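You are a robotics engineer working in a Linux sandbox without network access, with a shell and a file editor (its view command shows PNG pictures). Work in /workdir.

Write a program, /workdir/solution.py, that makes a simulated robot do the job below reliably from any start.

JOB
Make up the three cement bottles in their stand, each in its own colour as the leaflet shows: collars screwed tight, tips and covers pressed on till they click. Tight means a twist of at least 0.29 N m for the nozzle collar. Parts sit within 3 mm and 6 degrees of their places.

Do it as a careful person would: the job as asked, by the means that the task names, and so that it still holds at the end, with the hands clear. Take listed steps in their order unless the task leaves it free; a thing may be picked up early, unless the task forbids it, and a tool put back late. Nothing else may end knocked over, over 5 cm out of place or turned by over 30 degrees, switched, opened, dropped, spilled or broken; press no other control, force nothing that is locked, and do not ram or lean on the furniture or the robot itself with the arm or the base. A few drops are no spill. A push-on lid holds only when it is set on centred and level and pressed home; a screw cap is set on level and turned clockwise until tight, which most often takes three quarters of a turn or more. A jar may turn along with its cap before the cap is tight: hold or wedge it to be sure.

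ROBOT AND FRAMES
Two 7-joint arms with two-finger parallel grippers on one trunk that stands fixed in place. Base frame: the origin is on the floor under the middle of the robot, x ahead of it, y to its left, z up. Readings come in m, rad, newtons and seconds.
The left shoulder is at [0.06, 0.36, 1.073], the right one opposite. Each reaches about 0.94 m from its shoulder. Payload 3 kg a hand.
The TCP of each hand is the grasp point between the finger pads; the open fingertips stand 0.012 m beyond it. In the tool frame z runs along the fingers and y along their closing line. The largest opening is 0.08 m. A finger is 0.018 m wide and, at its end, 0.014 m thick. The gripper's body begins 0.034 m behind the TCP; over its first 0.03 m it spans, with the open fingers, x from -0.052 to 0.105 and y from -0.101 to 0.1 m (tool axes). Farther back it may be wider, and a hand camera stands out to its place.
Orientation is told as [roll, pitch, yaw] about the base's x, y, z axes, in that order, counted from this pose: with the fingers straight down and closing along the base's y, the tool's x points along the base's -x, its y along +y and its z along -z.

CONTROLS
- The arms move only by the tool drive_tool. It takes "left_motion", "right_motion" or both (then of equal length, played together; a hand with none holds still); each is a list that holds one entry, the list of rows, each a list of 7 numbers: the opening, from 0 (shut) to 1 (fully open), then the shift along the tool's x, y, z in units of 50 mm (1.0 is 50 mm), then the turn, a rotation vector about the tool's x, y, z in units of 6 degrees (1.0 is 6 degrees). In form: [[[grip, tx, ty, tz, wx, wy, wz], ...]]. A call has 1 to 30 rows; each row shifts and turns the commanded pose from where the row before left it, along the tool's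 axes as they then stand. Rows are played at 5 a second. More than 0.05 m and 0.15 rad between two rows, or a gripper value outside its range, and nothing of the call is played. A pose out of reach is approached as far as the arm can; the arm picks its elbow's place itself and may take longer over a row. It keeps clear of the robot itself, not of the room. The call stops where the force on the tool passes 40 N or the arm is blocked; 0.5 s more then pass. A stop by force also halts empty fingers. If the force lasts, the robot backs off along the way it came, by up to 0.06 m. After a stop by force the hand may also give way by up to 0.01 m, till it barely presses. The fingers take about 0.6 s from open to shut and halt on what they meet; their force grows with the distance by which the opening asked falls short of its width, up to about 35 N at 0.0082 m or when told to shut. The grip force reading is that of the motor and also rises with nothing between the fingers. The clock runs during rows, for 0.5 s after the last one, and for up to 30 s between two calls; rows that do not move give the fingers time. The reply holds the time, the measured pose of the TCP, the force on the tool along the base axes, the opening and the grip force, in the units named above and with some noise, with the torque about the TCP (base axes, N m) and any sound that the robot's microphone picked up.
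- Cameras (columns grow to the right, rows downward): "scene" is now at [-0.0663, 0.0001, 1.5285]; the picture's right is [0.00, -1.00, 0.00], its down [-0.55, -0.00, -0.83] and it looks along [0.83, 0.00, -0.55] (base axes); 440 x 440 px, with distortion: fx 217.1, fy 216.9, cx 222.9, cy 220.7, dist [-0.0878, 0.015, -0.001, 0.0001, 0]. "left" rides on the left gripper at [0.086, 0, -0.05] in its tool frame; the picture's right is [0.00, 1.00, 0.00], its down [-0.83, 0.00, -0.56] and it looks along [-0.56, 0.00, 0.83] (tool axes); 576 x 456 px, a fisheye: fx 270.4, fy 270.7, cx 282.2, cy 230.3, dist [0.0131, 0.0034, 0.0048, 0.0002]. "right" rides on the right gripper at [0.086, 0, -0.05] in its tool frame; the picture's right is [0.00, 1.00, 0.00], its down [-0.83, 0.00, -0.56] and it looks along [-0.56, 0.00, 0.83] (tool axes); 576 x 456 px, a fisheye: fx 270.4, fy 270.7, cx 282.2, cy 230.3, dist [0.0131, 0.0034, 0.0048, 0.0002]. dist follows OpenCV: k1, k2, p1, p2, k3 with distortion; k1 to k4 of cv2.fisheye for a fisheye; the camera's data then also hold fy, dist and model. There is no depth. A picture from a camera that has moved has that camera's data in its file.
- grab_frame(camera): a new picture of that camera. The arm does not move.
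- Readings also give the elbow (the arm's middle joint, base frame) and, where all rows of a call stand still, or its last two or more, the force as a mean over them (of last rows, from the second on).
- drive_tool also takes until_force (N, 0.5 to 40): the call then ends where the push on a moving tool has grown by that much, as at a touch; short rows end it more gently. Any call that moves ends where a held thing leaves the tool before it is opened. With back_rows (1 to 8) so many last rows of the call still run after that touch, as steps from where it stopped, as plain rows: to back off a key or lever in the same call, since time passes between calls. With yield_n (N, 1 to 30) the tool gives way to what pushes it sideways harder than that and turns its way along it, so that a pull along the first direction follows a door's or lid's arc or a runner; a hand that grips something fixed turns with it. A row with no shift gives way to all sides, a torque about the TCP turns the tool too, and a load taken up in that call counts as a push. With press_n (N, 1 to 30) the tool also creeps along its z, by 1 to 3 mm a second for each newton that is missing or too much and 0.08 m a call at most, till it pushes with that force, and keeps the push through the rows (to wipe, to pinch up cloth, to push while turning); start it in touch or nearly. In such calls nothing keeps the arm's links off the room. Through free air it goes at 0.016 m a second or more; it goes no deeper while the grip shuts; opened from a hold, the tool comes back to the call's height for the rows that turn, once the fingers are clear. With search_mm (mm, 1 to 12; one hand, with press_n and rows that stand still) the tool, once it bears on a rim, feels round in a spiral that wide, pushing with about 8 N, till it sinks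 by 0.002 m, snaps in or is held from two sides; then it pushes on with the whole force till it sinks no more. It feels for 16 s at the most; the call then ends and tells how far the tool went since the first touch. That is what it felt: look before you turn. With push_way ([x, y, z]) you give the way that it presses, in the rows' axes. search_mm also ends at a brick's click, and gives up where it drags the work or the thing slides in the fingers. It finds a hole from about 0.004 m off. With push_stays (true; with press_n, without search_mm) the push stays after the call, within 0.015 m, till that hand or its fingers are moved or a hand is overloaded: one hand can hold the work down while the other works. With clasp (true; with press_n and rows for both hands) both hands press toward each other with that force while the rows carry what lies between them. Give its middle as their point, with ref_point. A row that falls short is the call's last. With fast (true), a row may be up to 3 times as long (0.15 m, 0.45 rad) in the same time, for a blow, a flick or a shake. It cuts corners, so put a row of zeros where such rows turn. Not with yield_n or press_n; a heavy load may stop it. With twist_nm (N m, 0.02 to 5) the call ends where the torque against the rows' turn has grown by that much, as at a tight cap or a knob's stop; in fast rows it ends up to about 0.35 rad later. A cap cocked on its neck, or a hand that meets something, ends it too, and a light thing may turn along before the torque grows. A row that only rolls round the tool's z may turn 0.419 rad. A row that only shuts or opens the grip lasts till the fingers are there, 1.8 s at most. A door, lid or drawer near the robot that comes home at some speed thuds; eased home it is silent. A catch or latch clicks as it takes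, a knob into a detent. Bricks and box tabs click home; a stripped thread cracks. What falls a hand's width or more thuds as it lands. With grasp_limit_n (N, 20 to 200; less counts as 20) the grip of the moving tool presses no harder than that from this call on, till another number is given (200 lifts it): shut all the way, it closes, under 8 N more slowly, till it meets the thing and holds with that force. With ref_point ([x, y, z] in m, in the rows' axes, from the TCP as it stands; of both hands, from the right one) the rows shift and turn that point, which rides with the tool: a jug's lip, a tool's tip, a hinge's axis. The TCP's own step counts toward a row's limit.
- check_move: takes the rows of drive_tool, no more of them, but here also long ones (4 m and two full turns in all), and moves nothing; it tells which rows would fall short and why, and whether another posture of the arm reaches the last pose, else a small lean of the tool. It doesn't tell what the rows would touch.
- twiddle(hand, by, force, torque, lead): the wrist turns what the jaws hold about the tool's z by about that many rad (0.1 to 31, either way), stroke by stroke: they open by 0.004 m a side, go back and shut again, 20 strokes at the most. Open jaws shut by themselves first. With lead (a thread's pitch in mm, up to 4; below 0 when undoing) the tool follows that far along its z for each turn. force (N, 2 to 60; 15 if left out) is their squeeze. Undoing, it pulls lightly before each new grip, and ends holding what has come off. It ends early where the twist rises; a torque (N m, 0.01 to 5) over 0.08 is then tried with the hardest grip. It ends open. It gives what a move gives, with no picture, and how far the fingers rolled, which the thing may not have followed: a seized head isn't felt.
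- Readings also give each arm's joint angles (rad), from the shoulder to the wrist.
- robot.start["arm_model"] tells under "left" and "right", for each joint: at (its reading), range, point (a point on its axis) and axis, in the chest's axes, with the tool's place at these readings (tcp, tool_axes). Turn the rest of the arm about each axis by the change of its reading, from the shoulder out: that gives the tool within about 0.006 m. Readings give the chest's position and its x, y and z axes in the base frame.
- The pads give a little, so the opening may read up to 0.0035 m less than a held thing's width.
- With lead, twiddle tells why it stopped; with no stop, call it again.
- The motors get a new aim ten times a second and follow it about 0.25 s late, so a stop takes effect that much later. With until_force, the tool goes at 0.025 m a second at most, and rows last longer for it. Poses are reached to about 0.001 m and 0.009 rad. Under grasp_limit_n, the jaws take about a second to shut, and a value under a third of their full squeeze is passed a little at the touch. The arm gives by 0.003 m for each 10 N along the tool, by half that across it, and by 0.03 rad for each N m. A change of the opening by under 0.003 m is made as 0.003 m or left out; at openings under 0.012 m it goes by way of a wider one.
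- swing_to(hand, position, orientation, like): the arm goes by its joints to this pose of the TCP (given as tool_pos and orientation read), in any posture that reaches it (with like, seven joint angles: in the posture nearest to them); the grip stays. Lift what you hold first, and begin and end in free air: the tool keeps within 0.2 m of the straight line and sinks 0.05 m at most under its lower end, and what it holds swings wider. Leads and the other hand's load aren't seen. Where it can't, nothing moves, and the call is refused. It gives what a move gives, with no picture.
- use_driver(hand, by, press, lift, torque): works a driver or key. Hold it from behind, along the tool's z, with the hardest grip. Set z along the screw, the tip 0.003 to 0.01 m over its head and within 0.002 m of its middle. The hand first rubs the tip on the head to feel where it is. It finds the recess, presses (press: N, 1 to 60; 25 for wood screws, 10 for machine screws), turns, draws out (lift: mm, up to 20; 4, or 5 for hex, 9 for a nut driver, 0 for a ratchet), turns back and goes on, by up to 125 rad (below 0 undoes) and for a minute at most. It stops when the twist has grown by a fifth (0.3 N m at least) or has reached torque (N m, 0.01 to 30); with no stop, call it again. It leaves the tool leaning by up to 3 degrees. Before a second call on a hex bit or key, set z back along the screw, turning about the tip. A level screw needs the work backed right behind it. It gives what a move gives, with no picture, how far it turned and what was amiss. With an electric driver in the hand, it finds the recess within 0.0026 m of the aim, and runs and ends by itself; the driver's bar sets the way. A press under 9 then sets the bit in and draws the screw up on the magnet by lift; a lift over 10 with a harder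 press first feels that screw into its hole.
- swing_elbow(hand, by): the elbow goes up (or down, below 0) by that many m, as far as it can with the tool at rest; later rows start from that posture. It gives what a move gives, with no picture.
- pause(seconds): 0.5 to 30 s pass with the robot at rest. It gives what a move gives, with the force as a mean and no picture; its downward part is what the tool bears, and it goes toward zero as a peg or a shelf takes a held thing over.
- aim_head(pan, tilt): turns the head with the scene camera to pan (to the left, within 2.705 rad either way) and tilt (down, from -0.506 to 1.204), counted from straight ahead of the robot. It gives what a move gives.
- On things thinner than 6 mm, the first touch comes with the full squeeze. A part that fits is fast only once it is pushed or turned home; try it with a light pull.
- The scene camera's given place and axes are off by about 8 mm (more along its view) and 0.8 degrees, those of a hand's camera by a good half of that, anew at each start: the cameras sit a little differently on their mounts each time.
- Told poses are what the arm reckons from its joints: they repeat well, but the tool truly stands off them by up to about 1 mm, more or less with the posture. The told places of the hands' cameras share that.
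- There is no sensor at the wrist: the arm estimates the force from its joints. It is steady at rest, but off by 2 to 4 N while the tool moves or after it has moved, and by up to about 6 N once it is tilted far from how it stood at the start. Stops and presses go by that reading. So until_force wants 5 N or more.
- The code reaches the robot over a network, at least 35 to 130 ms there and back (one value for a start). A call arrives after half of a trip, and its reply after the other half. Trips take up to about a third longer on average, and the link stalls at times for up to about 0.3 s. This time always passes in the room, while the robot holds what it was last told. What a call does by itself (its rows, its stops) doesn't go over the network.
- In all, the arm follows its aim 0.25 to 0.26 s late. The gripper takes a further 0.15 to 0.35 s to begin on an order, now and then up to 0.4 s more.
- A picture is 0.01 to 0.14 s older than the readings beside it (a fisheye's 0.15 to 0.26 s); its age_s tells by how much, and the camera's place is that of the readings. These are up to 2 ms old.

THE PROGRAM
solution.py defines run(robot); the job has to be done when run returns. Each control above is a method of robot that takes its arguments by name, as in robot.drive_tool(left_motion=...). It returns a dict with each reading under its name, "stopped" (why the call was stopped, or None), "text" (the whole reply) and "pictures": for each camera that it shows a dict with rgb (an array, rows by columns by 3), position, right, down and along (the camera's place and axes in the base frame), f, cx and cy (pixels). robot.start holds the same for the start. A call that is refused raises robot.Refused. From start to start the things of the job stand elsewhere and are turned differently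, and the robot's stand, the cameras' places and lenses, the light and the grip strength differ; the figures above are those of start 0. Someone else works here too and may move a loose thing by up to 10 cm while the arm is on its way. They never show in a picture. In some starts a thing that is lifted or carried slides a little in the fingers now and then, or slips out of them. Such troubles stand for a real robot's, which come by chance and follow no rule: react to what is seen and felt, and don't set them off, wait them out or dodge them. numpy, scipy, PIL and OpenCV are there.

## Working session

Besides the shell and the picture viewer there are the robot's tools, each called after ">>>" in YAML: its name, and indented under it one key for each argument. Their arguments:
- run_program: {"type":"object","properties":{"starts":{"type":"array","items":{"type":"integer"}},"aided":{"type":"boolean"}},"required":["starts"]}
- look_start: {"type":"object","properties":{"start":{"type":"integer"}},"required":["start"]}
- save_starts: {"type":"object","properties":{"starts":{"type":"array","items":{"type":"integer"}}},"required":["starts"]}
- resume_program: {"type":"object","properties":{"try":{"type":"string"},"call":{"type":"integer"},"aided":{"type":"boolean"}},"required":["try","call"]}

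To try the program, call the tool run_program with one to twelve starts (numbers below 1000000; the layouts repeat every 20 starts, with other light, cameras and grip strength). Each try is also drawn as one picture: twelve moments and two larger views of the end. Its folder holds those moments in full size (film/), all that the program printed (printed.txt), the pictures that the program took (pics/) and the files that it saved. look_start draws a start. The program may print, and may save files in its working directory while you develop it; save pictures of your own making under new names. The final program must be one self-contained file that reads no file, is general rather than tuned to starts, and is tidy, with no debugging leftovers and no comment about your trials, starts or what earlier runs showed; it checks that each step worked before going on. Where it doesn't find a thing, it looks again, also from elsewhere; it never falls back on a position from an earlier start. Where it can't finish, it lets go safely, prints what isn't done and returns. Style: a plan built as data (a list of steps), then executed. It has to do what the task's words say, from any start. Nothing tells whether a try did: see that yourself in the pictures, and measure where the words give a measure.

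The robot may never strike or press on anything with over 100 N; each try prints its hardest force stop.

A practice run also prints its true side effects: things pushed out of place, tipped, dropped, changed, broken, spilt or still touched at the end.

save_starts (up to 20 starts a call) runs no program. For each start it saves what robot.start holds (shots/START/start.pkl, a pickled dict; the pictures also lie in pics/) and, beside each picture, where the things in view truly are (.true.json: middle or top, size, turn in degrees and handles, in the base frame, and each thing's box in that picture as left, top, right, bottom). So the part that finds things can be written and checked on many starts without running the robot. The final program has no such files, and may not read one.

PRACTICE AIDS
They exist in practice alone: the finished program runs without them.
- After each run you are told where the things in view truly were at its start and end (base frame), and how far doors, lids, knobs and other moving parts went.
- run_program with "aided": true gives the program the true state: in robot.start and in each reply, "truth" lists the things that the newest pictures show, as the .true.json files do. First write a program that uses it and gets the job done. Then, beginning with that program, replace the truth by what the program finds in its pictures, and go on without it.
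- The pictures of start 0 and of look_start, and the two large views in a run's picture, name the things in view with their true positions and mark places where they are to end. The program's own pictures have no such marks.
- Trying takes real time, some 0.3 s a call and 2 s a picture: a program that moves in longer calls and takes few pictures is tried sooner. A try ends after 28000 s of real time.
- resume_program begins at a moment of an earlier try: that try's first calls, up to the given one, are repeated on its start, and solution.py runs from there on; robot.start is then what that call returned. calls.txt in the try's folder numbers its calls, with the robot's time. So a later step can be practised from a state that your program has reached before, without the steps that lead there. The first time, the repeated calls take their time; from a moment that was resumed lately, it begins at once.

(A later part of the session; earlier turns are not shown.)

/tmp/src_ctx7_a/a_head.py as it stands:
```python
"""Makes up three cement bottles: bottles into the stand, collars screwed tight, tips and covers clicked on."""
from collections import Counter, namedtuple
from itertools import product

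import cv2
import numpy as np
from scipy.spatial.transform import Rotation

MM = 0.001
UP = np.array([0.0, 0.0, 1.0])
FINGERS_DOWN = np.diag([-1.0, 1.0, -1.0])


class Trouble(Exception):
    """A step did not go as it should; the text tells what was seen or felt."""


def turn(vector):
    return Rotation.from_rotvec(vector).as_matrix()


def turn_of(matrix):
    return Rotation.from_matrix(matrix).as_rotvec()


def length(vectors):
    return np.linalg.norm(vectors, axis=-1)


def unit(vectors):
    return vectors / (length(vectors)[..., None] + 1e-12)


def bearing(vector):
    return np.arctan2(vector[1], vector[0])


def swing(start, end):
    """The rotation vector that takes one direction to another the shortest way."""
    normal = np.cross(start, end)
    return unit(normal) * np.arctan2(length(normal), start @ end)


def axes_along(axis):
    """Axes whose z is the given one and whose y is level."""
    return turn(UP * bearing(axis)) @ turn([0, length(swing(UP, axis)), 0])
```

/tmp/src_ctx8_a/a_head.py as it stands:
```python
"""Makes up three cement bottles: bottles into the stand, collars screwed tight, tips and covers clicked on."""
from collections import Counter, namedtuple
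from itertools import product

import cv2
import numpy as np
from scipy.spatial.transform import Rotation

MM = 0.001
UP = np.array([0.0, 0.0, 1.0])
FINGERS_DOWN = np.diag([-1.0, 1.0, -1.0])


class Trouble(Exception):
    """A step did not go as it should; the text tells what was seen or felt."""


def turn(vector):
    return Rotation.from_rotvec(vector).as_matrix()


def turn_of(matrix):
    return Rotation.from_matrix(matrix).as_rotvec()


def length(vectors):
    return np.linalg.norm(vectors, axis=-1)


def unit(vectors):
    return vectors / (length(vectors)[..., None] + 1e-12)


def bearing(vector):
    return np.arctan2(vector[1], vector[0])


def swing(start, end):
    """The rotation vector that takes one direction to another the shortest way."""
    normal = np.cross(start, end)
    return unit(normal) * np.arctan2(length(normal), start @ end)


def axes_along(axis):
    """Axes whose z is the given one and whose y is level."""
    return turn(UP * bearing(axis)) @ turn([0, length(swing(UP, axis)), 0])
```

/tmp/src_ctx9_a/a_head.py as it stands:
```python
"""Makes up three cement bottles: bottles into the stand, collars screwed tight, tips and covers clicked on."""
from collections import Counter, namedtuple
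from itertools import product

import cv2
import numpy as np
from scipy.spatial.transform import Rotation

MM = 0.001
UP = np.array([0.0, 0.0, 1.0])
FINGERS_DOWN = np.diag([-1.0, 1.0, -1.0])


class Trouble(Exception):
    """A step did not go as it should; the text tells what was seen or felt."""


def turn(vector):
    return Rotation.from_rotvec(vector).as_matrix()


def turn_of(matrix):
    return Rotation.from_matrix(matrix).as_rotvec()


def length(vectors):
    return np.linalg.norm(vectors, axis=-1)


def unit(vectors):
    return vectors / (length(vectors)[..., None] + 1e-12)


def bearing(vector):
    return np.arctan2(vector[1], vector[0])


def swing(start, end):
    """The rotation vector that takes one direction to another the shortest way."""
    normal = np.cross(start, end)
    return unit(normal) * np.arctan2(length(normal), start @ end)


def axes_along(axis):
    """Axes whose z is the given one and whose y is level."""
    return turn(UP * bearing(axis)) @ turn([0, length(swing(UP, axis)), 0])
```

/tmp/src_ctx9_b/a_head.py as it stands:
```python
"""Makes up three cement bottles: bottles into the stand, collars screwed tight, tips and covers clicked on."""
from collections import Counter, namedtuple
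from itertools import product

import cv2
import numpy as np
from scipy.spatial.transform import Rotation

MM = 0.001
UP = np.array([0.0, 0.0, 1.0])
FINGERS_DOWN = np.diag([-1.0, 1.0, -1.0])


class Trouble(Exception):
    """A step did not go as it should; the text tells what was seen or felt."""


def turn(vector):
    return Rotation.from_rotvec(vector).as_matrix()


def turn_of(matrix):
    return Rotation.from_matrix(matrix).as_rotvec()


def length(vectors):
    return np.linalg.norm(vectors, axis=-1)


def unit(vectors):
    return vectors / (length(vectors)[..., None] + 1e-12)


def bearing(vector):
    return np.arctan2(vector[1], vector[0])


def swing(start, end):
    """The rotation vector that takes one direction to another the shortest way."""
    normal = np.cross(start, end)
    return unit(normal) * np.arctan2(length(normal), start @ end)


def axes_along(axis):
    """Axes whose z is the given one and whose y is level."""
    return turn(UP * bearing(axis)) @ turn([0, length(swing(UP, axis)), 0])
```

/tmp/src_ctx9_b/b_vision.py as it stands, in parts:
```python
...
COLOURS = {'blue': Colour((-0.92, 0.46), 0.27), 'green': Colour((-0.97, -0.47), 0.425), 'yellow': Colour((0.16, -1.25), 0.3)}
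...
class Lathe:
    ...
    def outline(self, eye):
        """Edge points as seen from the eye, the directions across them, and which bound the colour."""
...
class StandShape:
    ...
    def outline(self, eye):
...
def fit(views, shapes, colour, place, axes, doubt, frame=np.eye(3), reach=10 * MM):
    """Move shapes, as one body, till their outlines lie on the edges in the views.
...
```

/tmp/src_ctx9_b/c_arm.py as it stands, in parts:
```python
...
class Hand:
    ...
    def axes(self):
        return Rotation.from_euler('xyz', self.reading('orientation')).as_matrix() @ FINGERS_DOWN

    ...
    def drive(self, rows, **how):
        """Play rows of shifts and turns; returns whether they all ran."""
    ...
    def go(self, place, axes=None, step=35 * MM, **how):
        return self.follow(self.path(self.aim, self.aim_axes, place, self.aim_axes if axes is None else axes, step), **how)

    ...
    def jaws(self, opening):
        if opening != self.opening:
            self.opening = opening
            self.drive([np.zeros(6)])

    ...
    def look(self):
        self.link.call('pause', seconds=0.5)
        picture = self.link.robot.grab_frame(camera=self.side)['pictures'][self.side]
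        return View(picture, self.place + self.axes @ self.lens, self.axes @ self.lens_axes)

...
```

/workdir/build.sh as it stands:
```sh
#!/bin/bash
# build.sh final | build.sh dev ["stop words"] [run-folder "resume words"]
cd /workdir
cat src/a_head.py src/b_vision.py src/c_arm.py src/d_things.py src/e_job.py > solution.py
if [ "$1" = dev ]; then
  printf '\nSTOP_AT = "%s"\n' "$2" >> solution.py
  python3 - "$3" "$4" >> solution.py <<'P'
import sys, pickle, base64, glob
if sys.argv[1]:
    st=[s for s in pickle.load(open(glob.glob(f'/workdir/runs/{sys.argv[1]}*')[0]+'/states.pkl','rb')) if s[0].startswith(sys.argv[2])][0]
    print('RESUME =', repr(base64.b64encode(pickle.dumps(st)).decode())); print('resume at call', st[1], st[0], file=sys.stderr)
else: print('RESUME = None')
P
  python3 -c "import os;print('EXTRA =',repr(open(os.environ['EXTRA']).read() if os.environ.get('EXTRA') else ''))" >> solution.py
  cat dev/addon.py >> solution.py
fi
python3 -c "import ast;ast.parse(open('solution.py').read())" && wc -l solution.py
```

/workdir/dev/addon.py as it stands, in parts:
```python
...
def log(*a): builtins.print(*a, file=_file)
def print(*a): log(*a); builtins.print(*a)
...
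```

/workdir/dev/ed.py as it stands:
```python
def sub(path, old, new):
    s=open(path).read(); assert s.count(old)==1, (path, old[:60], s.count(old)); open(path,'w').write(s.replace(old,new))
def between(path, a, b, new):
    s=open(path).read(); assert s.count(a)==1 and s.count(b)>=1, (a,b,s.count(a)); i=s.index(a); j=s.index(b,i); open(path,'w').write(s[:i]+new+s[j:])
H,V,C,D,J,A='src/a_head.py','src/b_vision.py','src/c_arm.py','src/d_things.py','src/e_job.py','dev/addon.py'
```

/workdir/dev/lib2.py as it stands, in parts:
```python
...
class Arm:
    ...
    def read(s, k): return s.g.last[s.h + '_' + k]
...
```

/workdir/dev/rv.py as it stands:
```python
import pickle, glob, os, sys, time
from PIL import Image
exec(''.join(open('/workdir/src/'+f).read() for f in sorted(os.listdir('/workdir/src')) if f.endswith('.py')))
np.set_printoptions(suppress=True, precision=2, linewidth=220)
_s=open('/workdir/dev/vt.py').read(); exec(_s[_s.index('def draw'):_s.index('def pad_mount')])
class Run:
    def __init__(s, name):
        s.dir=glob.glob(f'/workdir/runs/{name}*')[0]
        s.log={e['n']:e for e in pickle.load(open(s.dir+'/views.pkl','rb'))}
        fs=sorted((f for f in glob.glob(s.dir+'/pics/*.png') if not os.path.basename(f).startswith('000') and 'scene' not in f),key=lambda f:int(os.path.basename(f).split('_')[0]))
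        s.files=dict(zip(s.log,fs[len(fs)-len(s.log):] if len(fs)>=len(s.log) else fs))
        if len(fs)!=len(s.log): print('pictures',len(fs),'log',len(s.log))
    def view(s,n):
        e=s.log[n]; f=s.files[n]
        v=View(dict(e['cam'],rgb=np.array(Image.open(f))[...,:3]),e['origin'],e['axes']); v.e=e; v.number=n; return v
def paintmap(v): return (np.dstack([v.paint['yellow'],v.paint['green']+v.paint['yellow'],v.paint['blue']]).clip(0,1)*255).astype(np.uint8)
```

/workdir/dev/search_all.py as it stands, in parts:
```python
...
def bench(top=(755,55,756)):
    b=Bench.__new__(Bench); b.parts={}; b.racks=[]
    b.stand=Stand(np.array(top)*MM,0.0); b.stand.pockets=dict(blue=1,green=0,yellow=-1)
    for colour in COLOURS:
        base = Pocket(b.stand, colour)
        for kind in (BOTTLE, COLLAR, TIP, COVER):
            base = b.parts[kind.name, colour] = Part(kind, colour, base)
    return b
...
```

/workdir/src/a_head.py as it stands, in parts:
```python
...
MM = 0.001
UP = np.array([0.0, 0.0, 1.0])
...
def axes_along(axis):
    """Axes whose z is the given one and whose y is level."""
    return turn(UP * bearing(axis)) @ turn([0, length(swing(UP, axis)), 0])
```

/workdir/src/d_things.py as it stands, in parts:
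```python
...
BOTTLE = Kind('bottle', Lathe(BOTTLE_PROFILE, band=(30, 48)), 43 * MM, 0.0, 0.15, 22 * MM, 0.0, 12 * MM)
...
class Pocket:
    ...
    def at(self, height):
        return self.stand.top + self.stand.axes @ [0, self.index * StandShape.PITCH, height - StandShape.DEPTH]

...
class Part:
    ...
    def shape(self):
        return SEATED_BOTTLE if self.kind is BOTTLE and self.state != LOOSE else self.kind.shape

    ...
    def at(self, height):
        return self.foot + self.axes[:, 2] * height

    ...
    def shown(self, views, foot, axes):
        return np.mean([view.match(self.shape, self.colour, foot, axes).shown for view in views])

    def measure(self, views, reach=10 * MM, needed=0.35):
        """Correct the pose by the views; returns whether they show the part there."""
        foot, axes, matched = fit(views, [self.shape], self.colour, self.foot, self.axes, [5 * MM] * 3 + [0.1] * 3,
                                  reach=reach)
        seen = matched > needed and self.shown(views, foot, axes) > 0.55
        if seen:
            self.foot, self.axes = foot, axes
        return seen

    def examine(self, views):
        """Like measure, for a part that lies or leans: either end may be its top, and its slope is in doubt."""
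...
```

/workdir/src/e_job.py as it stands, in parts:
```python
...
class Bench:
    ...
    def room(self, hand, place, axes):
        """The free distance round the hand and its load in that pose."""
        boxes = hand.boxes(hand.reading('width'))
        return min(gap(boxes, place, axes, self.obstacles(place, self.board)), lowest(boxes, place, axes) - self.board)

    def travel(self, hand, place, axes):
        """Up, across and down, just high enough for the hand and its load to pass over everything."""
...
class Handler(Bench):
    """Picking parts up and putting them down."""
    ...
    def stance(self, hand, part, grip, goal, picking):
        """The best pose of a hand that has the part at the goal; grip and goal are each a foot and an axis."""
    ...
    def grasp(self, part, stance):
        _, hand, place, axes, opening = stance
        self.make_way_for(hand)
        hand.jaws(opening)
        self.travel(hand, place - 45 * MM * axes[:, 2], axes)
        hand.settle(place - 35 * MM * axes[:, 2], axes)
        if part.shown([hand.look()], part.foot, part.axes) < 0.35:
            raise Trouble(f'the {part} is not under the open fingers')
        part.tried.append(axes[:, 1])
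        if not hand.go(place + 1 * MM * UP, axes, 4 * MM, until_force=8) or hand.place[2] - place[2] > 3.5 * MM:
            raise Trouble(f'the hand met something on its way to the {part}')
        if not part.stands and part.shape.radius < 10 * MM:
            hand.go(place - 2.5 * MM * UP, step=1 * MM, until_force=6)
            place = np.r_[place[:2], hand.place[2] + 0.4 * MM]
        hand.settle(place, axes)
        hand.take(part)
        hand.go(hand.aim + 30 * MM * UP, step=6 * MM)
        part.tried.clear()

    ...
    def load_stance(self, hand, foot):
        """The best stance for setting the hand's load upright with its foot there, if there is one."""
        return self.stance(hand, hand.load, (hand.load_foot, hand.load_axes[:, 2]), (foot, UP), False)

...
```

View /tmp/v1.png

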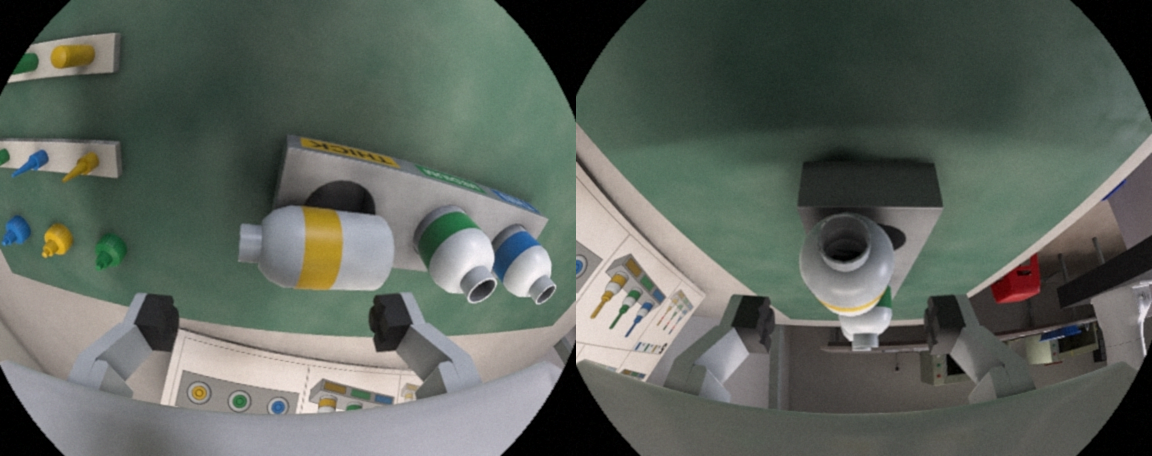

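```bash
cd /workdir && cat > /tmp/v2.py <<'E'
exec(open('/workdir/dev/search_all.py').read().split("if __name__")[0])
r=Run('049_start24'); ns=sorted(r.log); b=bench(); p=b.parts['bottle','yellow']
for a,c,d in ((489,492,506),(515,519,533)):
    p.axes=axes_along(np.array([0,-1.0,0])); p.foot=np.array([765.5,-35.5,777.4])*MM-p.axes[:,2]*p.shape.height/2
    print(p.examine([r.view(a),r.view(c)]), p.middle/MM)
    v=r.view(d)
    print('shown',p.shown([v],p.foot,p.axes))
    for sh in (0,10,20,40):
        f,ax,m=fit([v],[p.shape],p.colour,p.foot+np.array([sh,0,0])*MM,p.axes,[2*MM]*3+[0.05]*3,reach=3*MM)
        print(sh,m,(f-p.foot)/MM,p.shown([v],f,ax))
E
python3 /tmp/v2.py
```

```text
True [765.8  -35.24 776.68]
shown 0.08955848123144916
0 0.5801526717557252 [2.26 0.3  0.33] 0.0968612587970236
10 0.26666666666666666 [10.56  0.23  3.43] 0.04125620394336934
20 0.20863309352517986 [22.36 -0.59  3.6 ] 0.006149073627507575
40 0.1518987341772152 [37.32  0.03 -3.23] 0.0
True [765.57 -35.05 776.84]
shown 0.09543695542418841
0 0.5859375 [2.24 0.03 0.03] 0.12125057539916391
10 0.1897810218978102 [ 9.59 -0.23  3.19] 0.06396255773656509
20 0.21739130434782608 [21.29 -0.18  3.58] 0.007747454854815487
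40 0.13291139240506328 [38.43  0.08 -0.58] 0.0
```

```bash
cd /workdir && python3 - <<'E'
exec(open('dev/ed.py').read())
sub(D,'''    def measure(self, views, reach=10 * MM, needed=0.35):''','''    def is_in(self, view):
        """Whether the view shows the part's colour in its place or, where that is turned away, its outline."""
        matched = fit([view], [self.shape], self.colour, self.foot, self.axes, [2 * MM] * 3 + [0.05] * 3, reach=3 * MM)[2]
        return self.shown([view], self.foot, self.axes) > 0.35 or matched > 0.45

    def measure(self, views, reach=10 * MM, needed=0.35):''')
sub(J,"if part.shown([hand.look()], part.foot, part.axes) < 0.35:","if not part.is_in(hand.look()):")
E
sed -i "s/if s\[0\].startswith(sys.argv\[2\])\]\[0\]/if s[0].startswith(sys.argv[2])][int(__import__('os').environ.get('IDX',0))]/" build.sh && IDX=1 ./build.sh dev "set the" 049_start24 "stand the yellow"
```

```text
1569 solution.pyresume at call 442 stand the yellow bottle in its pocket
```

>>> resume_program:
  try: "049_start24"
  call: 442
  aided: true

```text
start 24: the program ran to its end; ended at 702 s after 136 calls; force stops 0; side effects: none; picture: runs/050_start24/film.png
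truly, at the start (base frame, m): blue-banded bottle middle [0.72, 0.385, 0.766], turned -90.0 degrees; green-banded bottle middle [0.81, 0.33, 0.766], turned -90.0 degrees; yellow-banded bottle middle [0.81, 0.435, 0.766], turned -90.0 degrees; nozzle collar middle [0.83, -0.305, 0.743], turned -90.0 degrees; dispensing tip middle [0.75, -0.235, 0.752], turned -90.0 degrees; tip cover middle [0.68, -0.285, 0.75], turned -90.0 degrees; nozzle collar middle [0.83, -0.185, 0.743], turned -90.0 degrees; dispensing tip middle [0.75, -0.285, 0.752], turned -90.0 degrees; tip cover middle [0.68, -0.235, 0.75], turned -90.0 degrees; nozzle collar middle [0.83, -0.245, 0.743], turned -90.0 degrees; dispensing tip middle [0.75, -0.185, 0.752], turned -90.0 degrees; tip cover middle [0.68, -0.185, 0.75], turned -90.0 degrees; bottle stand middle [0.755, 0.055, 0.742], turned -90.0 degrees; cement bottle board middle [0.75, 0.055, 0.73], turned -90.0 degrees
truly, at the end (base frame, m): blue-banded bottle middle [0.755, 0.131, 0.772], turned -56.0 degrees; green-banded bottle middle [0.754, 0.054, 0.772], turned -165.0 degrees; yellow-banded bottle middle [0.755, -0.02, 0.772], turned -126.0 degrees; nozzle collar middle [0.83, -0.305, 0.743], turned -90.0 degrees; dispensing tip middle [0.75, -0.235, 0.752], turned -90.0 degrees; tip cover middle [0.68, -0.285, 0.75], turned -90.0 degrees; nozzle collar middle [0.83, -0.185, 0.743], turned -90.0 degrees; dispensing tip middle [0.75, -0.285, 0.752], turned -90.0 degrees; tip cover middle [0.68, -0.235, 0.75], turned -90.0 degrees; nozzle collar middle [0.83, -0.245, 0.743], turned -90.0 degrees; dispensing tip middle [0.75, -0.185, 0.752], turned -90.0 degrees; tip cover middle [0.68, -0.185, 0.75], turned -90.0 degrees; bottle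 stand middle [0.755, 0.055, 0.742], turned -90.0 degrees; cement bottle board middle [0.75, 0.055, 0.73], turned -90.0 degrees; leaflet middle [1.078, 0.05, 0.853], turned -102.0 degrees
```

```bash
cd /workdir && cat > dev/x_drop6.py <<'E'
import random
rnd = random.Random(int(abs(robot.start['left_tool_pos'][0]) * 1e6))
_which = {rnd.choice(list(COLOURS)) + ' ' + k for k in ('bottle', 'collar', 'tip', 'cover')}
_dropped = set()
_grasp0 = Handler.grasp
def _grasp(self, part, stance):
    _grasp0(self, part, stance)
    hand = stance.hand
    if str(part) in _which and str(part) not in _dropped:
        _dropped.add(str(part))
        for _ in range(50):
            off = np.array([rnd.uniform(-45, 20), rnd.uniform(-60, 20) * (-1 if part.kind is BOTTLE else 1), rnd.uniform(10, 35)]) * MM
            st = self.load_stance(hand, part.base.at(part.kind.mouth) + off)
            if st and self.room(hand, st.place, st.axes) > 11 * MM: break
        else: return
        self.travel(hand, st.place, st.axes)
        load, hand.load, hand.opening = hand.load, None, 2 * part.shape.radius + 0.012
        a = rnd.uniform(0, 6.28); v = [0.03 * np.cos(a), 0.03 * np.sin(a), -0.06, 0, 0, 0]
        hand.drive([v] * 6); hand.aim, hand.aim_axes = hand.place, hand.axes
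        hand.go(hand.aim + 40 * MM * UP)
        log(f"DROP {part} at {off / MM}")
        hand.load = load
        hand.jaws(0.0)
Handler.grasp = _grasp
TRIES, ROUNDS = 4, 1
E
EXTRA=dev/x_drop6.py ./build.sh dev ""
```

```text
1569 solution.py
```

>>> run_program:
  starts: [26,27,28,29]
  aided: true

```text
start 26: the program ran to its end; ended at 2288 s after 1926 calls; force stops 0; side effects: none; picture: runs/051_start26/film.png
truly, at the start (base frame, m): blue-banded bottle middle [0.72, 0.385, 0.766], turned -90.0 degrees; green-banded bottle middle [0.81, 0.33, 0.766], turned -90.0 degrees; yellow-banded bottle middle [0.81, 0.435, 0.766], turned -90.0 degrees; nozzle collar middle [0.83, -0.305, 0.743], turned -90.0 degrees; dispensing tip middle [0.75, -0.235, 0.752], turned -90.0 degrees; tip cover middle [0.68, -0.285, 0.75], turned -90.0 degrees; nozzle collar middle [0.83, -0.185, 0.743], turned -90.0 degrees; dispensing tip middle [0.75, -0.285, 0.752], turned -90.0 degrees; tip cover middle [0.68, -0.235, 0.75], turned -90.0 degrees; nozzle collar middle [0.83, -0.245, 0.743], turned -90.0 degrees; dispensing tip middle [0.75, -0.185, 0.752], turned -90.0 degrees; tip cover middle [0.68, -0.185, 0.75], turned -90.0 degrees; bottle stand middle [0.755, 0.055, 0.742], turned -90.0 degrees; cement bottle board middle [0.75, 0.055, 0.73], turned -90.0 degrees
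truly, at the end (base frame, m): blue-banded bottle middle [0.756, 0.129, 0.772], turned -89.0 degrees; green-banded bottle middle [0.757, 0.055, 0.772], turned -103.0 degrees; yellow-banded bottle middle [0.756, -0.02, 0.772], turned -133.0 degrees; nozzle collar middle [0.756, 0.129, 0.815], turned -135.0 degrees; dispensing tip middle [0.756, 0.129, 0.84], turned -151.0 degrees; tip cover middle [0.756, 0.129, 0.849], turned -150.0 degrees; nozzle collar middle [0.757, 0.055, 0.815], turned -28.0 degrees; dispensing tip middle [0.729, 0.067, 0.772], turned -151.0 degrees; tip cover middle [0.68, -0.235, 0.75], turned -90.0 degrees; nozzle collar middle [0.756, -0.02, 0.815], turned -102.0 degrees; dispensing tip middle [0.756, -0.02, 0.84], turned -118.0 degrees; tip cover middle [0.756, -0.02, 0.849], turned -90.0 degrees
set the yellow collar on its bottle: the yellow collar is not between the fingers
The blue collar took a twist of about 0.56 N m.
The green collar took a twist of about 0.49 N m.
The yellow collar took a twist of about 0.56 N m.
press the green tip on: the green tip is not between the fingers
press the green tip on: the green tip is not where it was seen
press the green tip on: the green tip is not where it was seen
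press the green tip on: the green tip is not where it was seen
Not done: press the green tip on; press the green cover on

start 27: the program ran to its end; ended at 1796 s after 1412 calls; force stops 0; side effects: none; picture: runs/051_start27/film.png
truly, at the start (base frame, m): blue-banded bottle middle [0.72, 0.385, 0.766], turned -90.0 degrees; green-banded bottle middle [0.81, 0.33, 0.766], turned -90.0 degrees; yellow-banded bottle middle [0.81, 0.435, 0.766], turned -90.0 degrees; nozzle collar middle [0.83, -0.305, 0.743], turned -90.0 degrees; dispensing tip middle [0.75, -0.235, 0.752], turned -90.0 degrees; tip cover middle [0.68, -0.285, 0.75], turned -90.0 degrees; nozzle collar middle [0.83, -0.185, 0.743], turned -90.0 degrees; dispensing tip middle [0.75, -0.285, 0.752], turned -90.0 degrees; tip cover middle [0.68, -0.235, 0.75], turned -90.0 degrees; nozzle collar middle [0.83, -0.245, 0.743], turned -90.0 degrees; dispensing tip middle [0.75, -0.185, 0.752], turned -90.0 degrees; tip cover middle [0.68, -0.185, 0.75], turned -90.0 degrees; bottle stand middle [0.755, 0.055, 0.742], turned -90.0 degrees; cement bottle board middle [0.75, 0.055, 0.73], turned -90.0 degrees
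truly, at the end (base frame, m): blue-banded bottle middle [0.756, 0.13, 0.772], turned -103.0 degrees; green-banded bottle middle [0.756, 0.056, 0.772], turned -104.0 degrees; yellow-banded bottle middle [0.755, -0.02, 0.772], turned 81.0 degrees; nozzle collar middle [0.756, 0.13, 0.815], turned -164.0 degrees; dispensing tip middle [0.756, 0.13, 0.84], turned -161.0 degrees; tip cover middle [0.756, 0.13, 0.849], turned -150.0 degrees; nozzle collar middle [0.756, 0.056, 0.815], turned -5.0 degrees; dispensing tip middle [0.863, 0.019, 0.734], turned -12.0 degrees; tip cover middle [0.68, -0.235, 0.75], turned -90.0 degrees; nozzle collar middle [0.696, -0.017, 0.738], turned -102.0 degrees; dispensing tip middle [0.75, -0.185, 0.752], turned -90.0 degrees; tip cover middle [0.68, -0.185, 0.75], turned -90.0 degrees
stand the yellow bottle in its pocket: the yellow bottle is not between the fingers
set the yellow collar on its bottle: the yellow collar is not between the fingers
set the yellow collar on its bottle: the yellow collar is not where it was seen
set the yellow collar on its bottle: the yellow collar is not where it was seen
set the yellow collar on its bottle: the yellow collar is not where it was seen
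The blue collar took a twist of about 0.57 N m.
The green collar took a twist of about 0.56 N m.
press the green tip on: the green tip is not between the fingers
press the green tip on: no hand can get at the green tip
press the green tip on: no hand can get at the green tip
press the green tip on: no hand can get at the green tip
Not done: set the yellow collar on its bottle; screw the yellow collar down; tighten the yellow collar; press the green tip on; press the yellow tip on; press the green cover on; press the yellow cover on

start 28: the program ran to its end; ended at 1444 s after 1204 calls; force stops 0; side effects: none; picture: runs/051_start28/film.png
truly, at the start (base frame, m): blue-banded bottle middle [0.72, 0.385, 0.766], turned -90.0 degrees; green-banded bottle middle [0.81, 0.33, 0.766], turned -90.0 degrees; yellow-banded bottle middle [0.81, 0.435, 0.766], turned -90.0 degrees; nozzle collar middle [0.83, -0.305, 0.743], turned -90.0 degrees; dispensing tip middle [0.75, -0.235, 0.752], turned -90.0 degrees; tip cover middle [0.68, -0.285, 0.75], turned -90.0 degrees; nozzle collar middle [0.83, -0.185, 0.743], turned -90.0 degrees; dispensing tip middle [0.75, -0.285, 0.752], turned -90.0 degrees; tip cover middle [0.68, -0.235, 0.75], turned -90.0 degrees; nozzle collar middle [0.83, -0.245, 0.743], turned -90.0 degrees; dispensing tip middle [0.75, -0.185, 0.752], turned -90.0 degrees; tip cover middle [0.68, -0.185, 0.75], turned -90.0 degrees; bottle stand middle [0.755, 0.055, 0.742], turned -90.0 degrees; cement bottle board middle [0.75, 0.055, 0.73], turned -90.0 degrees
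truly, at the end (base frame, m): blue-banded bottle middle [0.756, 0.129, 0.772], turned -105.0 degrees; green-banded bottle middle [0.756, 0.054, 0.772], turned -104.0 degrees; yellow-banded bottle middle [0.756, -0.02, 0.772], turned -132.0 degrees; nozzle collar middle [0.727, 0.077, 0.771], turned -149.0 degrees; dispensing tip middle [0.75, -0.235, 0.752], turned -90.0 degrees; tip cover middle [0.68, -0.285, 0.75], turned -90.0 degrees; nozzle collar middle [0.756, 0.054, 0.815], turned -30.0 degrees; dispensing tip middle [0.756, 0.054, 0.841], turned 72.0 degrees; tip cover middle [0.756, 0.054, 0.849], turned 13.0 degrees; nozzle collar middle [0.756, -0.02, 0.815], turned -58.0 degrees; dispensing tip middle [0.756, -0.02, 0.84], turned -75.0 degrees; tip cover middle [0.756, -0.02, 0.849], turned -75.0 degrees
stand the blue bottle in its pocket: the blue bottle is not between the fingers
set the blue collar on its bottle: the blue collar is not between the fingers
set the blue collar on its bottle: no hand can get at the blue collar
set the blue collar on its bottle: no hand can get at the blue collar
set the blue collar on its bottle: no hand can get at the blue collar
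The green collar took a twist of about 0.50 N m.
The yellow collar took a twist of about 0.50 N m.
press the green tip on: the green tip is not between the fingers
Not done: set the blue collar on its bottle; screw the blue collar down; tighten the blue collar; press the blue tip on; press the blue cover on

start 29: the program ran to its end; ended at 2250 s after 1772 calls; force stops 0; side effects: none; picture: runs/051_start29/film.png
truly, at the start (base frame, m): blue-banded bottle middle [0.72, 0.385, 0.766], turned -90.0 degrees; green-banded bottle middle [0.81, 0.33, 0.766], turned -90.0 degrees; yellow-banded bottle middle [0.81, 0.435, 0.766], turned -90.0 degrees; nozzle collar middle [0.83, -0.305, 0.743], turned -90.0 degrees; dispensing tip middle [0.75, -0.235, 0.752], turned -90.0 degrees; tip cover middle [0.68, -0.285, 0.75], turned -90.0 degrees; nozzle collar middle [0.83, -0.185, 0.743], turned -90.0 degrees; dispensing tip middle [0.75, -0.285, 0.752], turned -90.0 degrees; tip cover middle [0.68, -0.235, 0.75], turned -90.0 degrees; nozzle collar middle [0.83, -0.245, 0.743], turned -90.0 degrees; dispensing tip middle [0.75, -0.185, 0.752], turned -90.0 degrees; tip cover middle [0.68, -0.185, 0.75], turned -90.0 degrees; bottle stand middle [0.755, 0.055, 0.742], turned -90.0 degrees; cement bottle board middle [0.75, 0.055, 0.73], turned -90.0 degrees
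truly, at the end (base frame, m): blue-banded bottle middle [0.758, 0.129, 0.772], turned -127.0 degrees; green-banded bottle middle [0.757, 0.054, 0.772], turned -102.0 degrees; yellow-banded bottle middle [0.757, -0.021, 0.772], turned -135.0 degrees; nozzle collar middle [0.758, 0.129, 0.815], turned -101.0 degrees; dispensing tip middle [0.757, 0.129, 0.841], turned 169.0 degrees; tip cover middle [0.757, 0.129, 0.849], turned -135.0 degrees; nozzle collar middle [0.757, 0.054, 0.815], turned -42.0 degrees; dispensing tip middle [0.757, 0.055, 0.84], turned 73.0 degrees; tip cover middle [0.757, 0.055, 0.849], turned -120.0 degrees; nozzle collar middle [0.698, -0.036, 0.738], turned -98.0 degrees; dispensing tip middle [0.75, -0.185, 0.752], turned -90.0 degrees; tip cover middle [0.68, -0.185, 0.75], turned -90.0 degrees
stand the blue bottle in its pocket: the blue bottle is not between the fingers
set the yellow collar on its bottle: the yellow collar is not between the fingers
set the yellow collar on its bottle: the yellow collar is not where it was seen
set the yellow collar on its bottle: the yellow collar is not where it was seen
set the yellow collar on its bottle: the yellow collar is not where it was seen
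The blue collar took a twist of about 0.57 N m.
The green collar took a twist of about 0.54 N m.
press the blue tip on: the blue tip is not between the fingers
press the green tip on: the green tip is not between the fingers
Not done: set the yellow collar on its bottle; screw the yellow collar down; tighten the yellow collar; press the yellow tip on; press the yellow cover on
```

```bash
cd /workdir && for x in "26 green.tip" "27 yellow.collar" "27 green.tip" "28 blue.collar" "29 yellow.collar"; do set -- $x; echo "--- $x"; grep -A22 "DROP $2" runs/051_start$1/log.txt | cut -c1-190; done
```

```text
--- 26 green.tip
DROP green tip at [-28.1  13.8  10. ]
press the green tip on: the green tip is not between the fingers
== #1022 t=1201 real 1964 cpu 80: back off
== #1023 t=1203 real 1965 cpu 80: press the green tip on
   #1039 search cpu 1.1
      not found green tip [([0.729, 0.067, 0.772], 0, -151.0), ([0.75, -0.185, 0.752], 0, -90.0)]
   #1052 search cpu 0.4
      not found green tip [([0.757, 0.13, 0.841], 1, -150.0), ([0.729, 0.067, 0.772], 0, -151.0), ([0.75, -0.185, 0.752], 0, -90.0)]
   #1062 search cpu 0.6
      not found green tip [([0.757, 0.13, 0.841], 1, -150.0), ([0.729, 0.067, 0.772], 0, -151.0), ([0.75, -0.185, 0.752], 0, -90.0)]
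   #1075 search cpu 0.9
      found green tip [739.3  49.4 807.9] iou 0.56 err [ 10.3 -17.6  52.3] tilt 0.0/0 yaw -151.0
   grasp green tip left cost 0.24 yaw 15 lean 0 cam 0.00 bend 0.93 open 18 askew 0.00 cpu 1.6
   #1091 green tip NO [737.   49.6 819.5] moved 11.8 m 0.26 sh 0.76 err [  7.4 -17.6  63.9] tilt 2.3/0 yaw -151.0
   #1091 search cpu 0.7
      not found green tip [([0.757, 0.13, 0.841], 1, -150.0), ([0.729, 0.067, 0.772], 0, -151.0), ([0.75, -0.185, 0.752], 0, -90.0)]
   #1100 search cpu 0.9
      not found green tip [([0.757, 0.13, 0.841], 1, -150.0), ([0.729, 0.067, 0.772], 0, -151.0), ([0.75, -0.185, 0.752], 0, -90.0)]
   #1111 search cpu 0.7
      not found green tip [([0.757, 0.13, 0.841], 1, -150.0), ([0.729, 0.067, 0.772], 0, -151.0), ([0.75, -0.185, 0.752], 0, -90.0)]
   #1122 search cpu 0.0
      not found green tip [([0.757, 0.13, 0.841], 1, -150.0), ([0.729, 0.067, 0.772], 0, -151.0), ([0.75, -0.185, 0.752], 0, -90.0)]
   #1134 search cpu 0.6
--- 27 yellow.collar
DROP yellow collar at [-32.7  -1.2  34.6]
set the yellow collar on its bottle: the yellow collar is not between the fingers
== #700 t=878 real 1285 cpu 76: back off
== #701 t=879 real 1286 cpu 76: set the yellow collar on its bottle
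   #710 search cpu 3.1
      not found yellow collar [([0.756, 0.13, 0.815], 0, -143.0), ([0.755, 0.055, 0.815], 0, 16.0), ([0.696, -0.017, 0.738], 121, -102.0)]
   #716 search cpu 1.9
      found yellow collar [750.  -33.8 766.4] iou 0.56 err [51.5 -2.3 28.4] tilt 90.0/121 yaw -102.0
   #725 examine yellow collar False [747.5 -19.3 766.4] dir 100 err [51.5 -2.3 28.4] tilt 90.0/121 yaw -102.0
   #725 search cpu 2.6
      not found yellow collar [([0.756, 0.13, 0.815], 0, -143.0), ([0.755, 0.055, 0.815], 0, 16.0), ([0.696, -0.017, 0.738], 121, -102.0)]
   #732 search cpu 2.4
      found yellow collar [711.4 -17.8 732.3] iou 0.54 err [15.4 -0.8  9. ] tilt 0.0/121 yaw -102.0
   grasp yellow collar left cost 1.66 yaw -180 lean 0 cam 0.00 bend 0.85 open 32 askew 0.00 cpu 3.6
   #751 yellow collar NO [710.1 -13.2 733.6] moved 5.0 m 0.04 sh 0.11 err [14.1  3.7 10.3] tilt 0.4/121 yaw -102.0
   #751 search cpu 1.2
      not found yellow collar [([0.756, 0.13, 0.815], 0, -143.0), ([0.755, 0.055, 0.815], 0, 16.0), ([0.696, -0.017, 0.738], 121, -102.0)]
   #769 search cpu 3.3
      found yellow collar [712.5 -17.4 730.7] iou 0.53 err [16.5 -0.4  7.4] tilt 0.0/121 yaw -102.0
   grasp yellow collar left cost 1.80 yaw -180 lean 0 cam 0.00 bend 0.85 open 32 askew 0.00 cpu 4.5
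   #787 yellow collar NO [710.6 -13.2 733.3] moved 5.3 m 0.04 sh 0.11 err [14.5  3.6 10. ] tilt 1.1/121 yaw -102.0
   #787 search cpu 1.6
      not found yellow collar [([0.756, 0.13, 0.815], 0, -143.0), ([0.755, 0.055, 0.815], 0, 16.0), ([0.696, -0.017, 0.738], 121, -102.0)]
--- 27 green.tip
DROP green tip at [19.1 -5.9 28.9]
press the green tip on: the green tip is not between the fingers
== #1262 t=1612 real 2369 cpu 178: back off
== #1263 t=1613 real 2370 cpu 178: press the green tip on
   #1279 search cpu 1.4
      not found green tip [([0.756, 0.131, 0.84], 1, -161.0), ([0.863, 0.019, 0.734], 90, -12.0), ([0.75, -0.185, 0.752], 0, -90.0)]
   #1292 search cpu 1.2
      found green tip [857.8   2.4 734.1] iou 0.79 err [-2.4 -0.4  0.1] tilt 90.0/90 yaw -12.0
   #1306 examine green tip True [864.2  17.7 733.4] dir 77 err [ 1.2 -1.3 -0.6] tilt 90.0/90 yaw -12.0
press the green tip on: no hand can get at the green tip
== #1306 t=1667 real 2436 cpu 185: back off
== #1307 t=1671 real 2440 cpu 185: press the green tip on
   #1314 search cpu 3.0
      found green tip [859.2   1.2 736.4] iou 0.77 err [-0.9 -1.7  2.4] tilt 90.0/90 yaw -12.0
   #1322 examine green tip True [864.9  17.5 732.8] dir 77 err [ 1.9 -1.5 -1.2] tilt 90.0/90 yaw -12.0
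press the green tip on: no hand can get at the green tip
== #1322 t=1687 real 2468 cpu 191: back off
== #1323 t=1692 real 2472 cpu 191: press the green tip on
   #1330 search cpu 1.8
      found green tip [859.8   1.4 735.5] iou 0.80 err [-0.4 -1.4  1.5] tilt 90.0/90 yaw -12.0
   #1338 examine green tip True [864.2  17.6 733.2] dir 79 err [ 1.2 -1.4 -0.8] tilt 90.0/90 yaw -12.0
press the green tip on: no hand can get at the green tip
== #1338 t=1707 real 2501 cpu 197: back off
--- 28 blue.collar
DROP blue collar at [-25.3 -50.7  24. ]
set the blue collar on its bottle: the blue collar is not between the fingers
== #275 t=328 real 498 cpu 45: back off
== #276 t=329 real 499 cpu 45: set the blue collar on its bottle
   #292 search cpu 2.0
      found blue collar [725.4  76.9 756.3] iou 0.88 err [-0.6 -1.1  0. ] tilt 0.0/0 yaw -149.0
   grasp blue collar left cost 1.03 yaw -180 lean 0 cam 0.00 bend 0.77 open 32 askew 0.00 cpu 1.4
   #308 blue collar ok [725.2  76.9 755.4] moved 0.9 m 0.52 sh 0.66 err [-0.9 -1.  -0.8] tilt 0.7/0 yaw -149.0
set the blue collar on its bottle: no hand can get at the blue collar
== #308 t=370 real 549 cpu 51: back off
== #309 t=373 real 552 cpu 51: set the blue collar on its bottle
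   #324 search cpu 2.4
      found blue collar [726.2  76.7 755.6] iou 0.88 err [ 0.2 -1.3 -0.6] tilt 0.0/0 yaw -149.0
set the blue collar on its bottle: no hand can get at the blue collar
== #324 t=390 real 576 cpu 56: back off
== #325 t=396 real 580 cpu 56: set the blue collar on its bottle
   #332 search cpu 2.3
      found blue collar [726.   76.6 756.1] iou 0.89 err [-0.  -1.4 -0.1] tilt 0.0/0 yaw -149.0
set the blue collar on its bottle: no hand can get at the blue collar
== #332 t=401 real 592 cpu 60: back off
== #333 t=407 real 596 cpu 60: clear the hands
== #338 t=414 real 602 cpu 60: set the green collar on its bottle
   grasp green collar right cost 1.06 yaw -30 lean 14 cam -0.25 bend 0.66 open 46 askew 0.00 cpu 0.7
--- 29 yellow.collar
DROP yellow collar at [-32.9 -16.5  30.4]
set the yellow collar on its bottle: the yellow collar is not between the fingers
== #652 t=810 real 1211 cpu 74: back off
== #653 t=811 real 1212 cpu 74: set the yellow collar on its bottle
   #662 search cpu 2.1
      not found yellow collar [([0.757, 0.13, 0.815], 0, -87.0), ([0.757, 0.055, 0.815], 0, -23.0), ([0.698, -0.036, 0.738], 121, -98.0)]
   #669 search cpu 1.6
      found yellow collar [710.  -30.7 732.9] iou 0.63 err [12.   5.3  9.6] tilt 0.0/121 yaw -98.0
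   grasp yellow collar left cost 2.11 yaw -180 lean 0 cam 0.00 bend 0.88 open 32 askew 0.00 cpu 3.4
   #686 yellow collar NO [709.4 -35.6 736.5] moved 6.1 m 0.11 sh 0.22 err [13.7 -0.2 13. ] tilt 9.4/121 yaw -98.0
   #686 search cpu 1.4
      not found yellow collar [([0.757, 0.13, 0.815], 0, -87.0), ([0.757, 0.055, 0.815], 0, -23.0), ([0.698, -0.036, 0.738], 121, -98.0)]
   #704 search cpu 1.8
      not found yellow collar [([0.757, 0.055, 0.815], 0, -23.0), ([0.698, -0.036, 0.738], 121, -98.0)]
   #711 search cpu 1.6
      found yellow collar [711.1 -30.  732. ] iou 0.62 err [13.1  6.   8.7] tilt 0.0/121 yaw -98.0
   grasp yellow collar left cost 1.69 yaw -180 lean 0 cam 0.00 bend 0.88 open 32 askew 0.00 cpu 3.5
   #727 yellow collar NO [708.7 -33.5 733.6] moved 4.6 m 0.04 sh 0.20 err [11.6  1.4 10.3] tilt 5.5/121 yaw -98.0
   #727 search cpu 1.3
      not found yellow collar [([0.757, 0.13, 0.815], 0, -87.0), ([0.757, 0.055, 0.815], 0, -23.0), ([0.698, -0.036, 0.738], 121, -98.0)]
   #745 search cpu 2.2
      not found yellow collar [([0.757, 0.055, 0.815], 0, -23.0), ([0.698, -0.036, 0.738], 121, -98.0)]
   #752 search cpu 1.7
```

```bash
cd /workdir && cat > /tmp/v3.py <<'E'
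exec(open('/workdir/dev/rv.py').read())
rows=[]
for a in sys.argv[1:]:
    name,nn=a.split(':'); r=Run(name)
    ims=[np.array(Image.open(r.files[int(n)]))[...,:3] for n in nn.split(',')]
    rows.append(np.hstack(ims))
Image.fromarray(np.vstack(rows)).save('/tmp/v1.png')
E
python3 /tmp/v3.py 051_start26:1039,1052,1075 051_start27:710,716,732 051_start29:662,669,686 
```

```text
(no output)
```

View /tmp/v1.png

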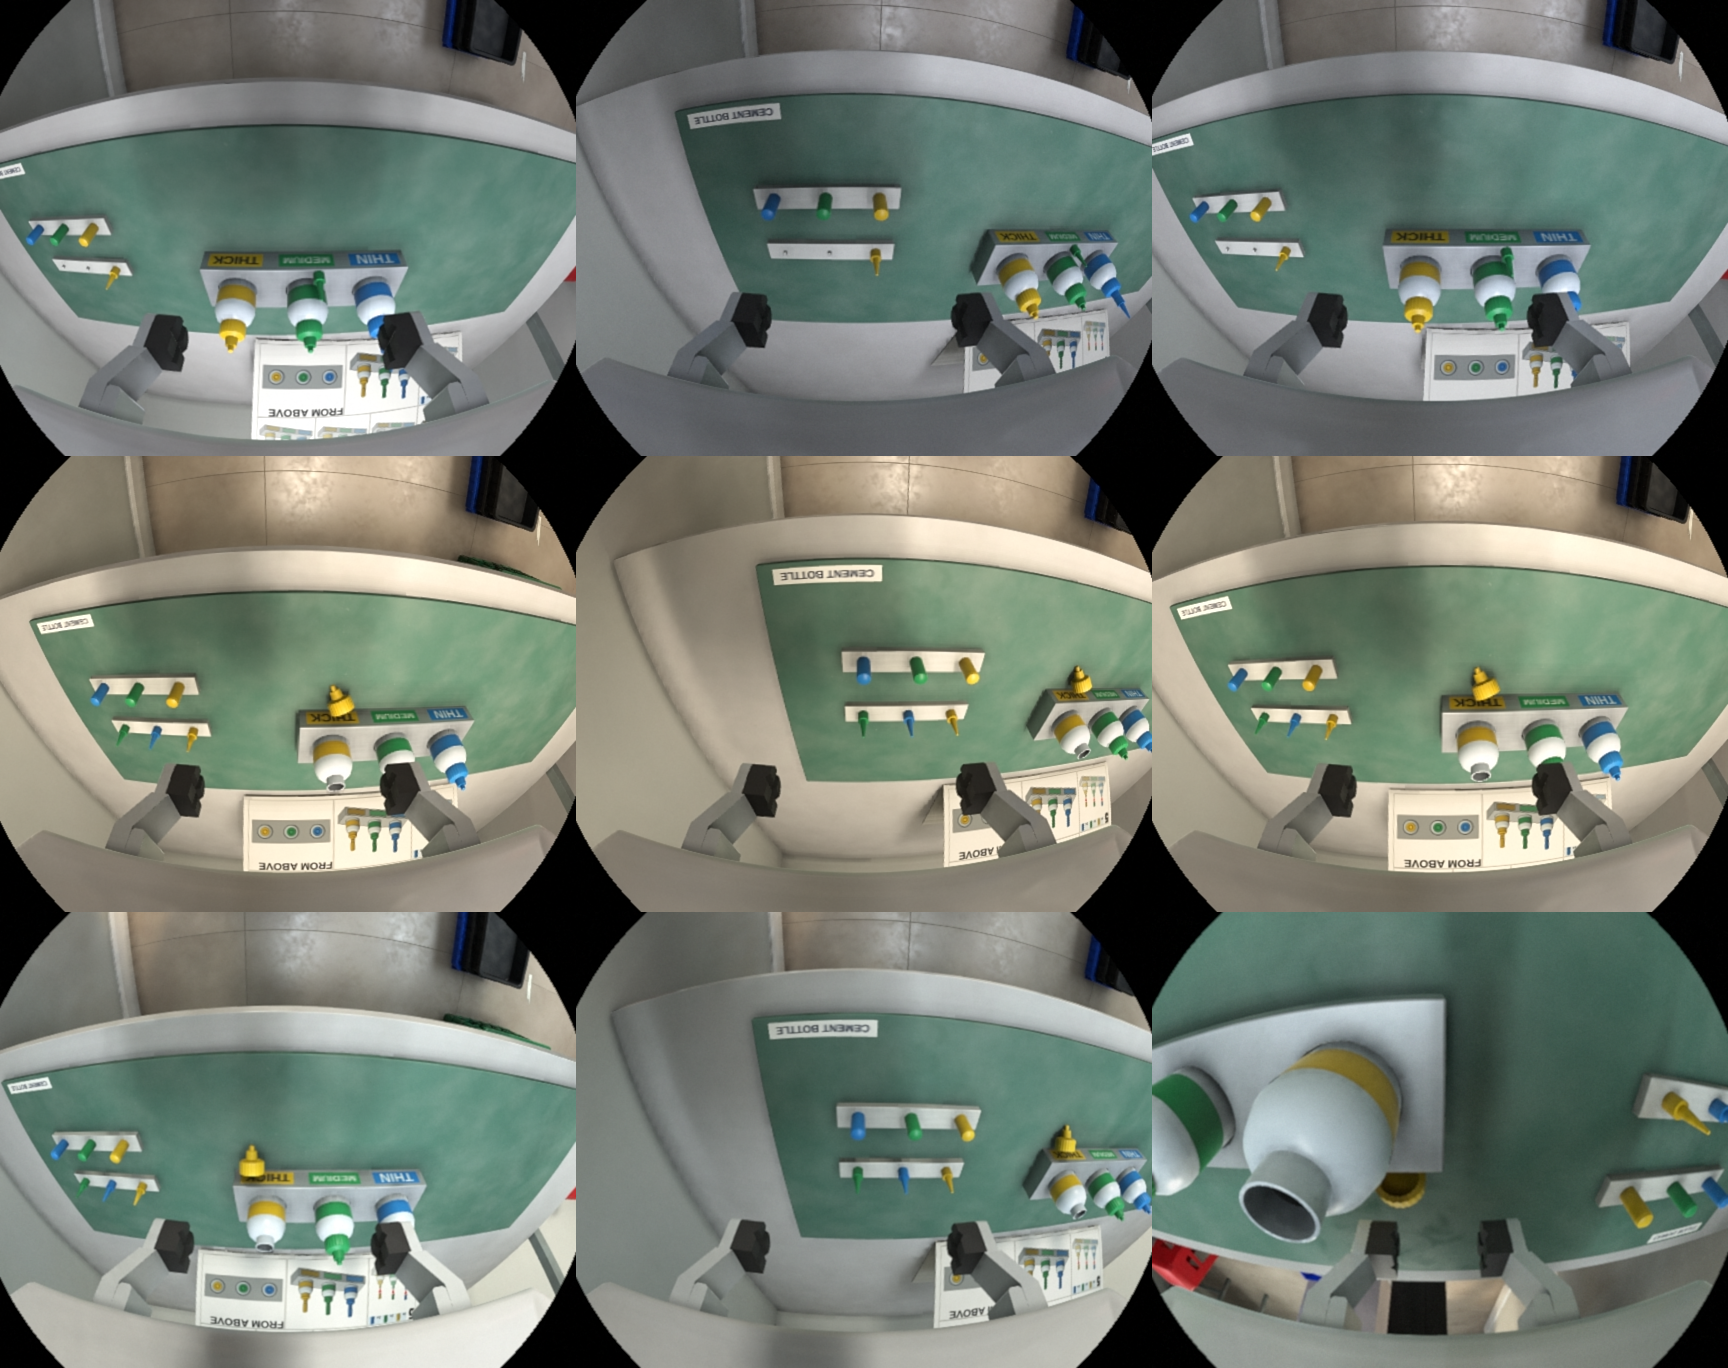

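```bash
cd /workdir && grep -l "not between the fingers" runs/04[67]_*/printed.txt runs/039*/printed.txt runs/03[0-8]*/printed.txt 2>/dev/null | tr '\n' ' '; echo; sed -n 30,50p runs/047_start257/calls.txt | cut -c1-260; ls runs/047_start257 | head -20
```

```text
runs/047_start1166/printed.txt runs/047_start1267/printed.txt runs/047_start257/printed.txt runs/047_start459/printed.txt runs/047_start661/printed.txt runs/047_start863/printed.txt runs/039_start42/printed.txt runs/030_start10/printed.txt runs/030_start11/printed.txt runs/030_start9/printed.txt runs/033_start0/printed.txt runs/033_start1/printed.txt runs/033_start2/printed.txt runs/033_start3/printed.txt runs/037_start28/printed.txt runs/037_start29/printed.txt runs/037_start30/printed.txt runs/037_start31/printed.txt runs/037_start32/printed.txt runs/037_start33/printed.txt runs/037_start34/printed.txt runs/037_start35/printed.txt runs/037_start36/printed.txt runs/037_start37/printed.txt runs/037_start38/printed.txt runs/037_start39/printed.txt 
30 39.0 s drive_tool
31 40.3 s pause
32 40.4 s grab_frame
33 41.7 s drive_tool
34 42.8 s pause
35 42.9 s grab_frame
36 46.3 s drive_tool
37 47.5 s drive_tool
38 48.9 s drive_tool
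39 50.0 s pause
40 50.0 s grab_frame
41 51.4 s drive_tool
42 52.4 s pause
43 52.5 s grab_frame
44 55.2 s drive_tool
45 56.0 s drive_tool
46 57.0 s drive_tool
47 58.1 s pause
48 58.2 s grab_frame
49 60.7 s drive_tool
50 61.5 s drive_tool
calls.txt
film
film.png
pics
printed.txt
solution.py
```

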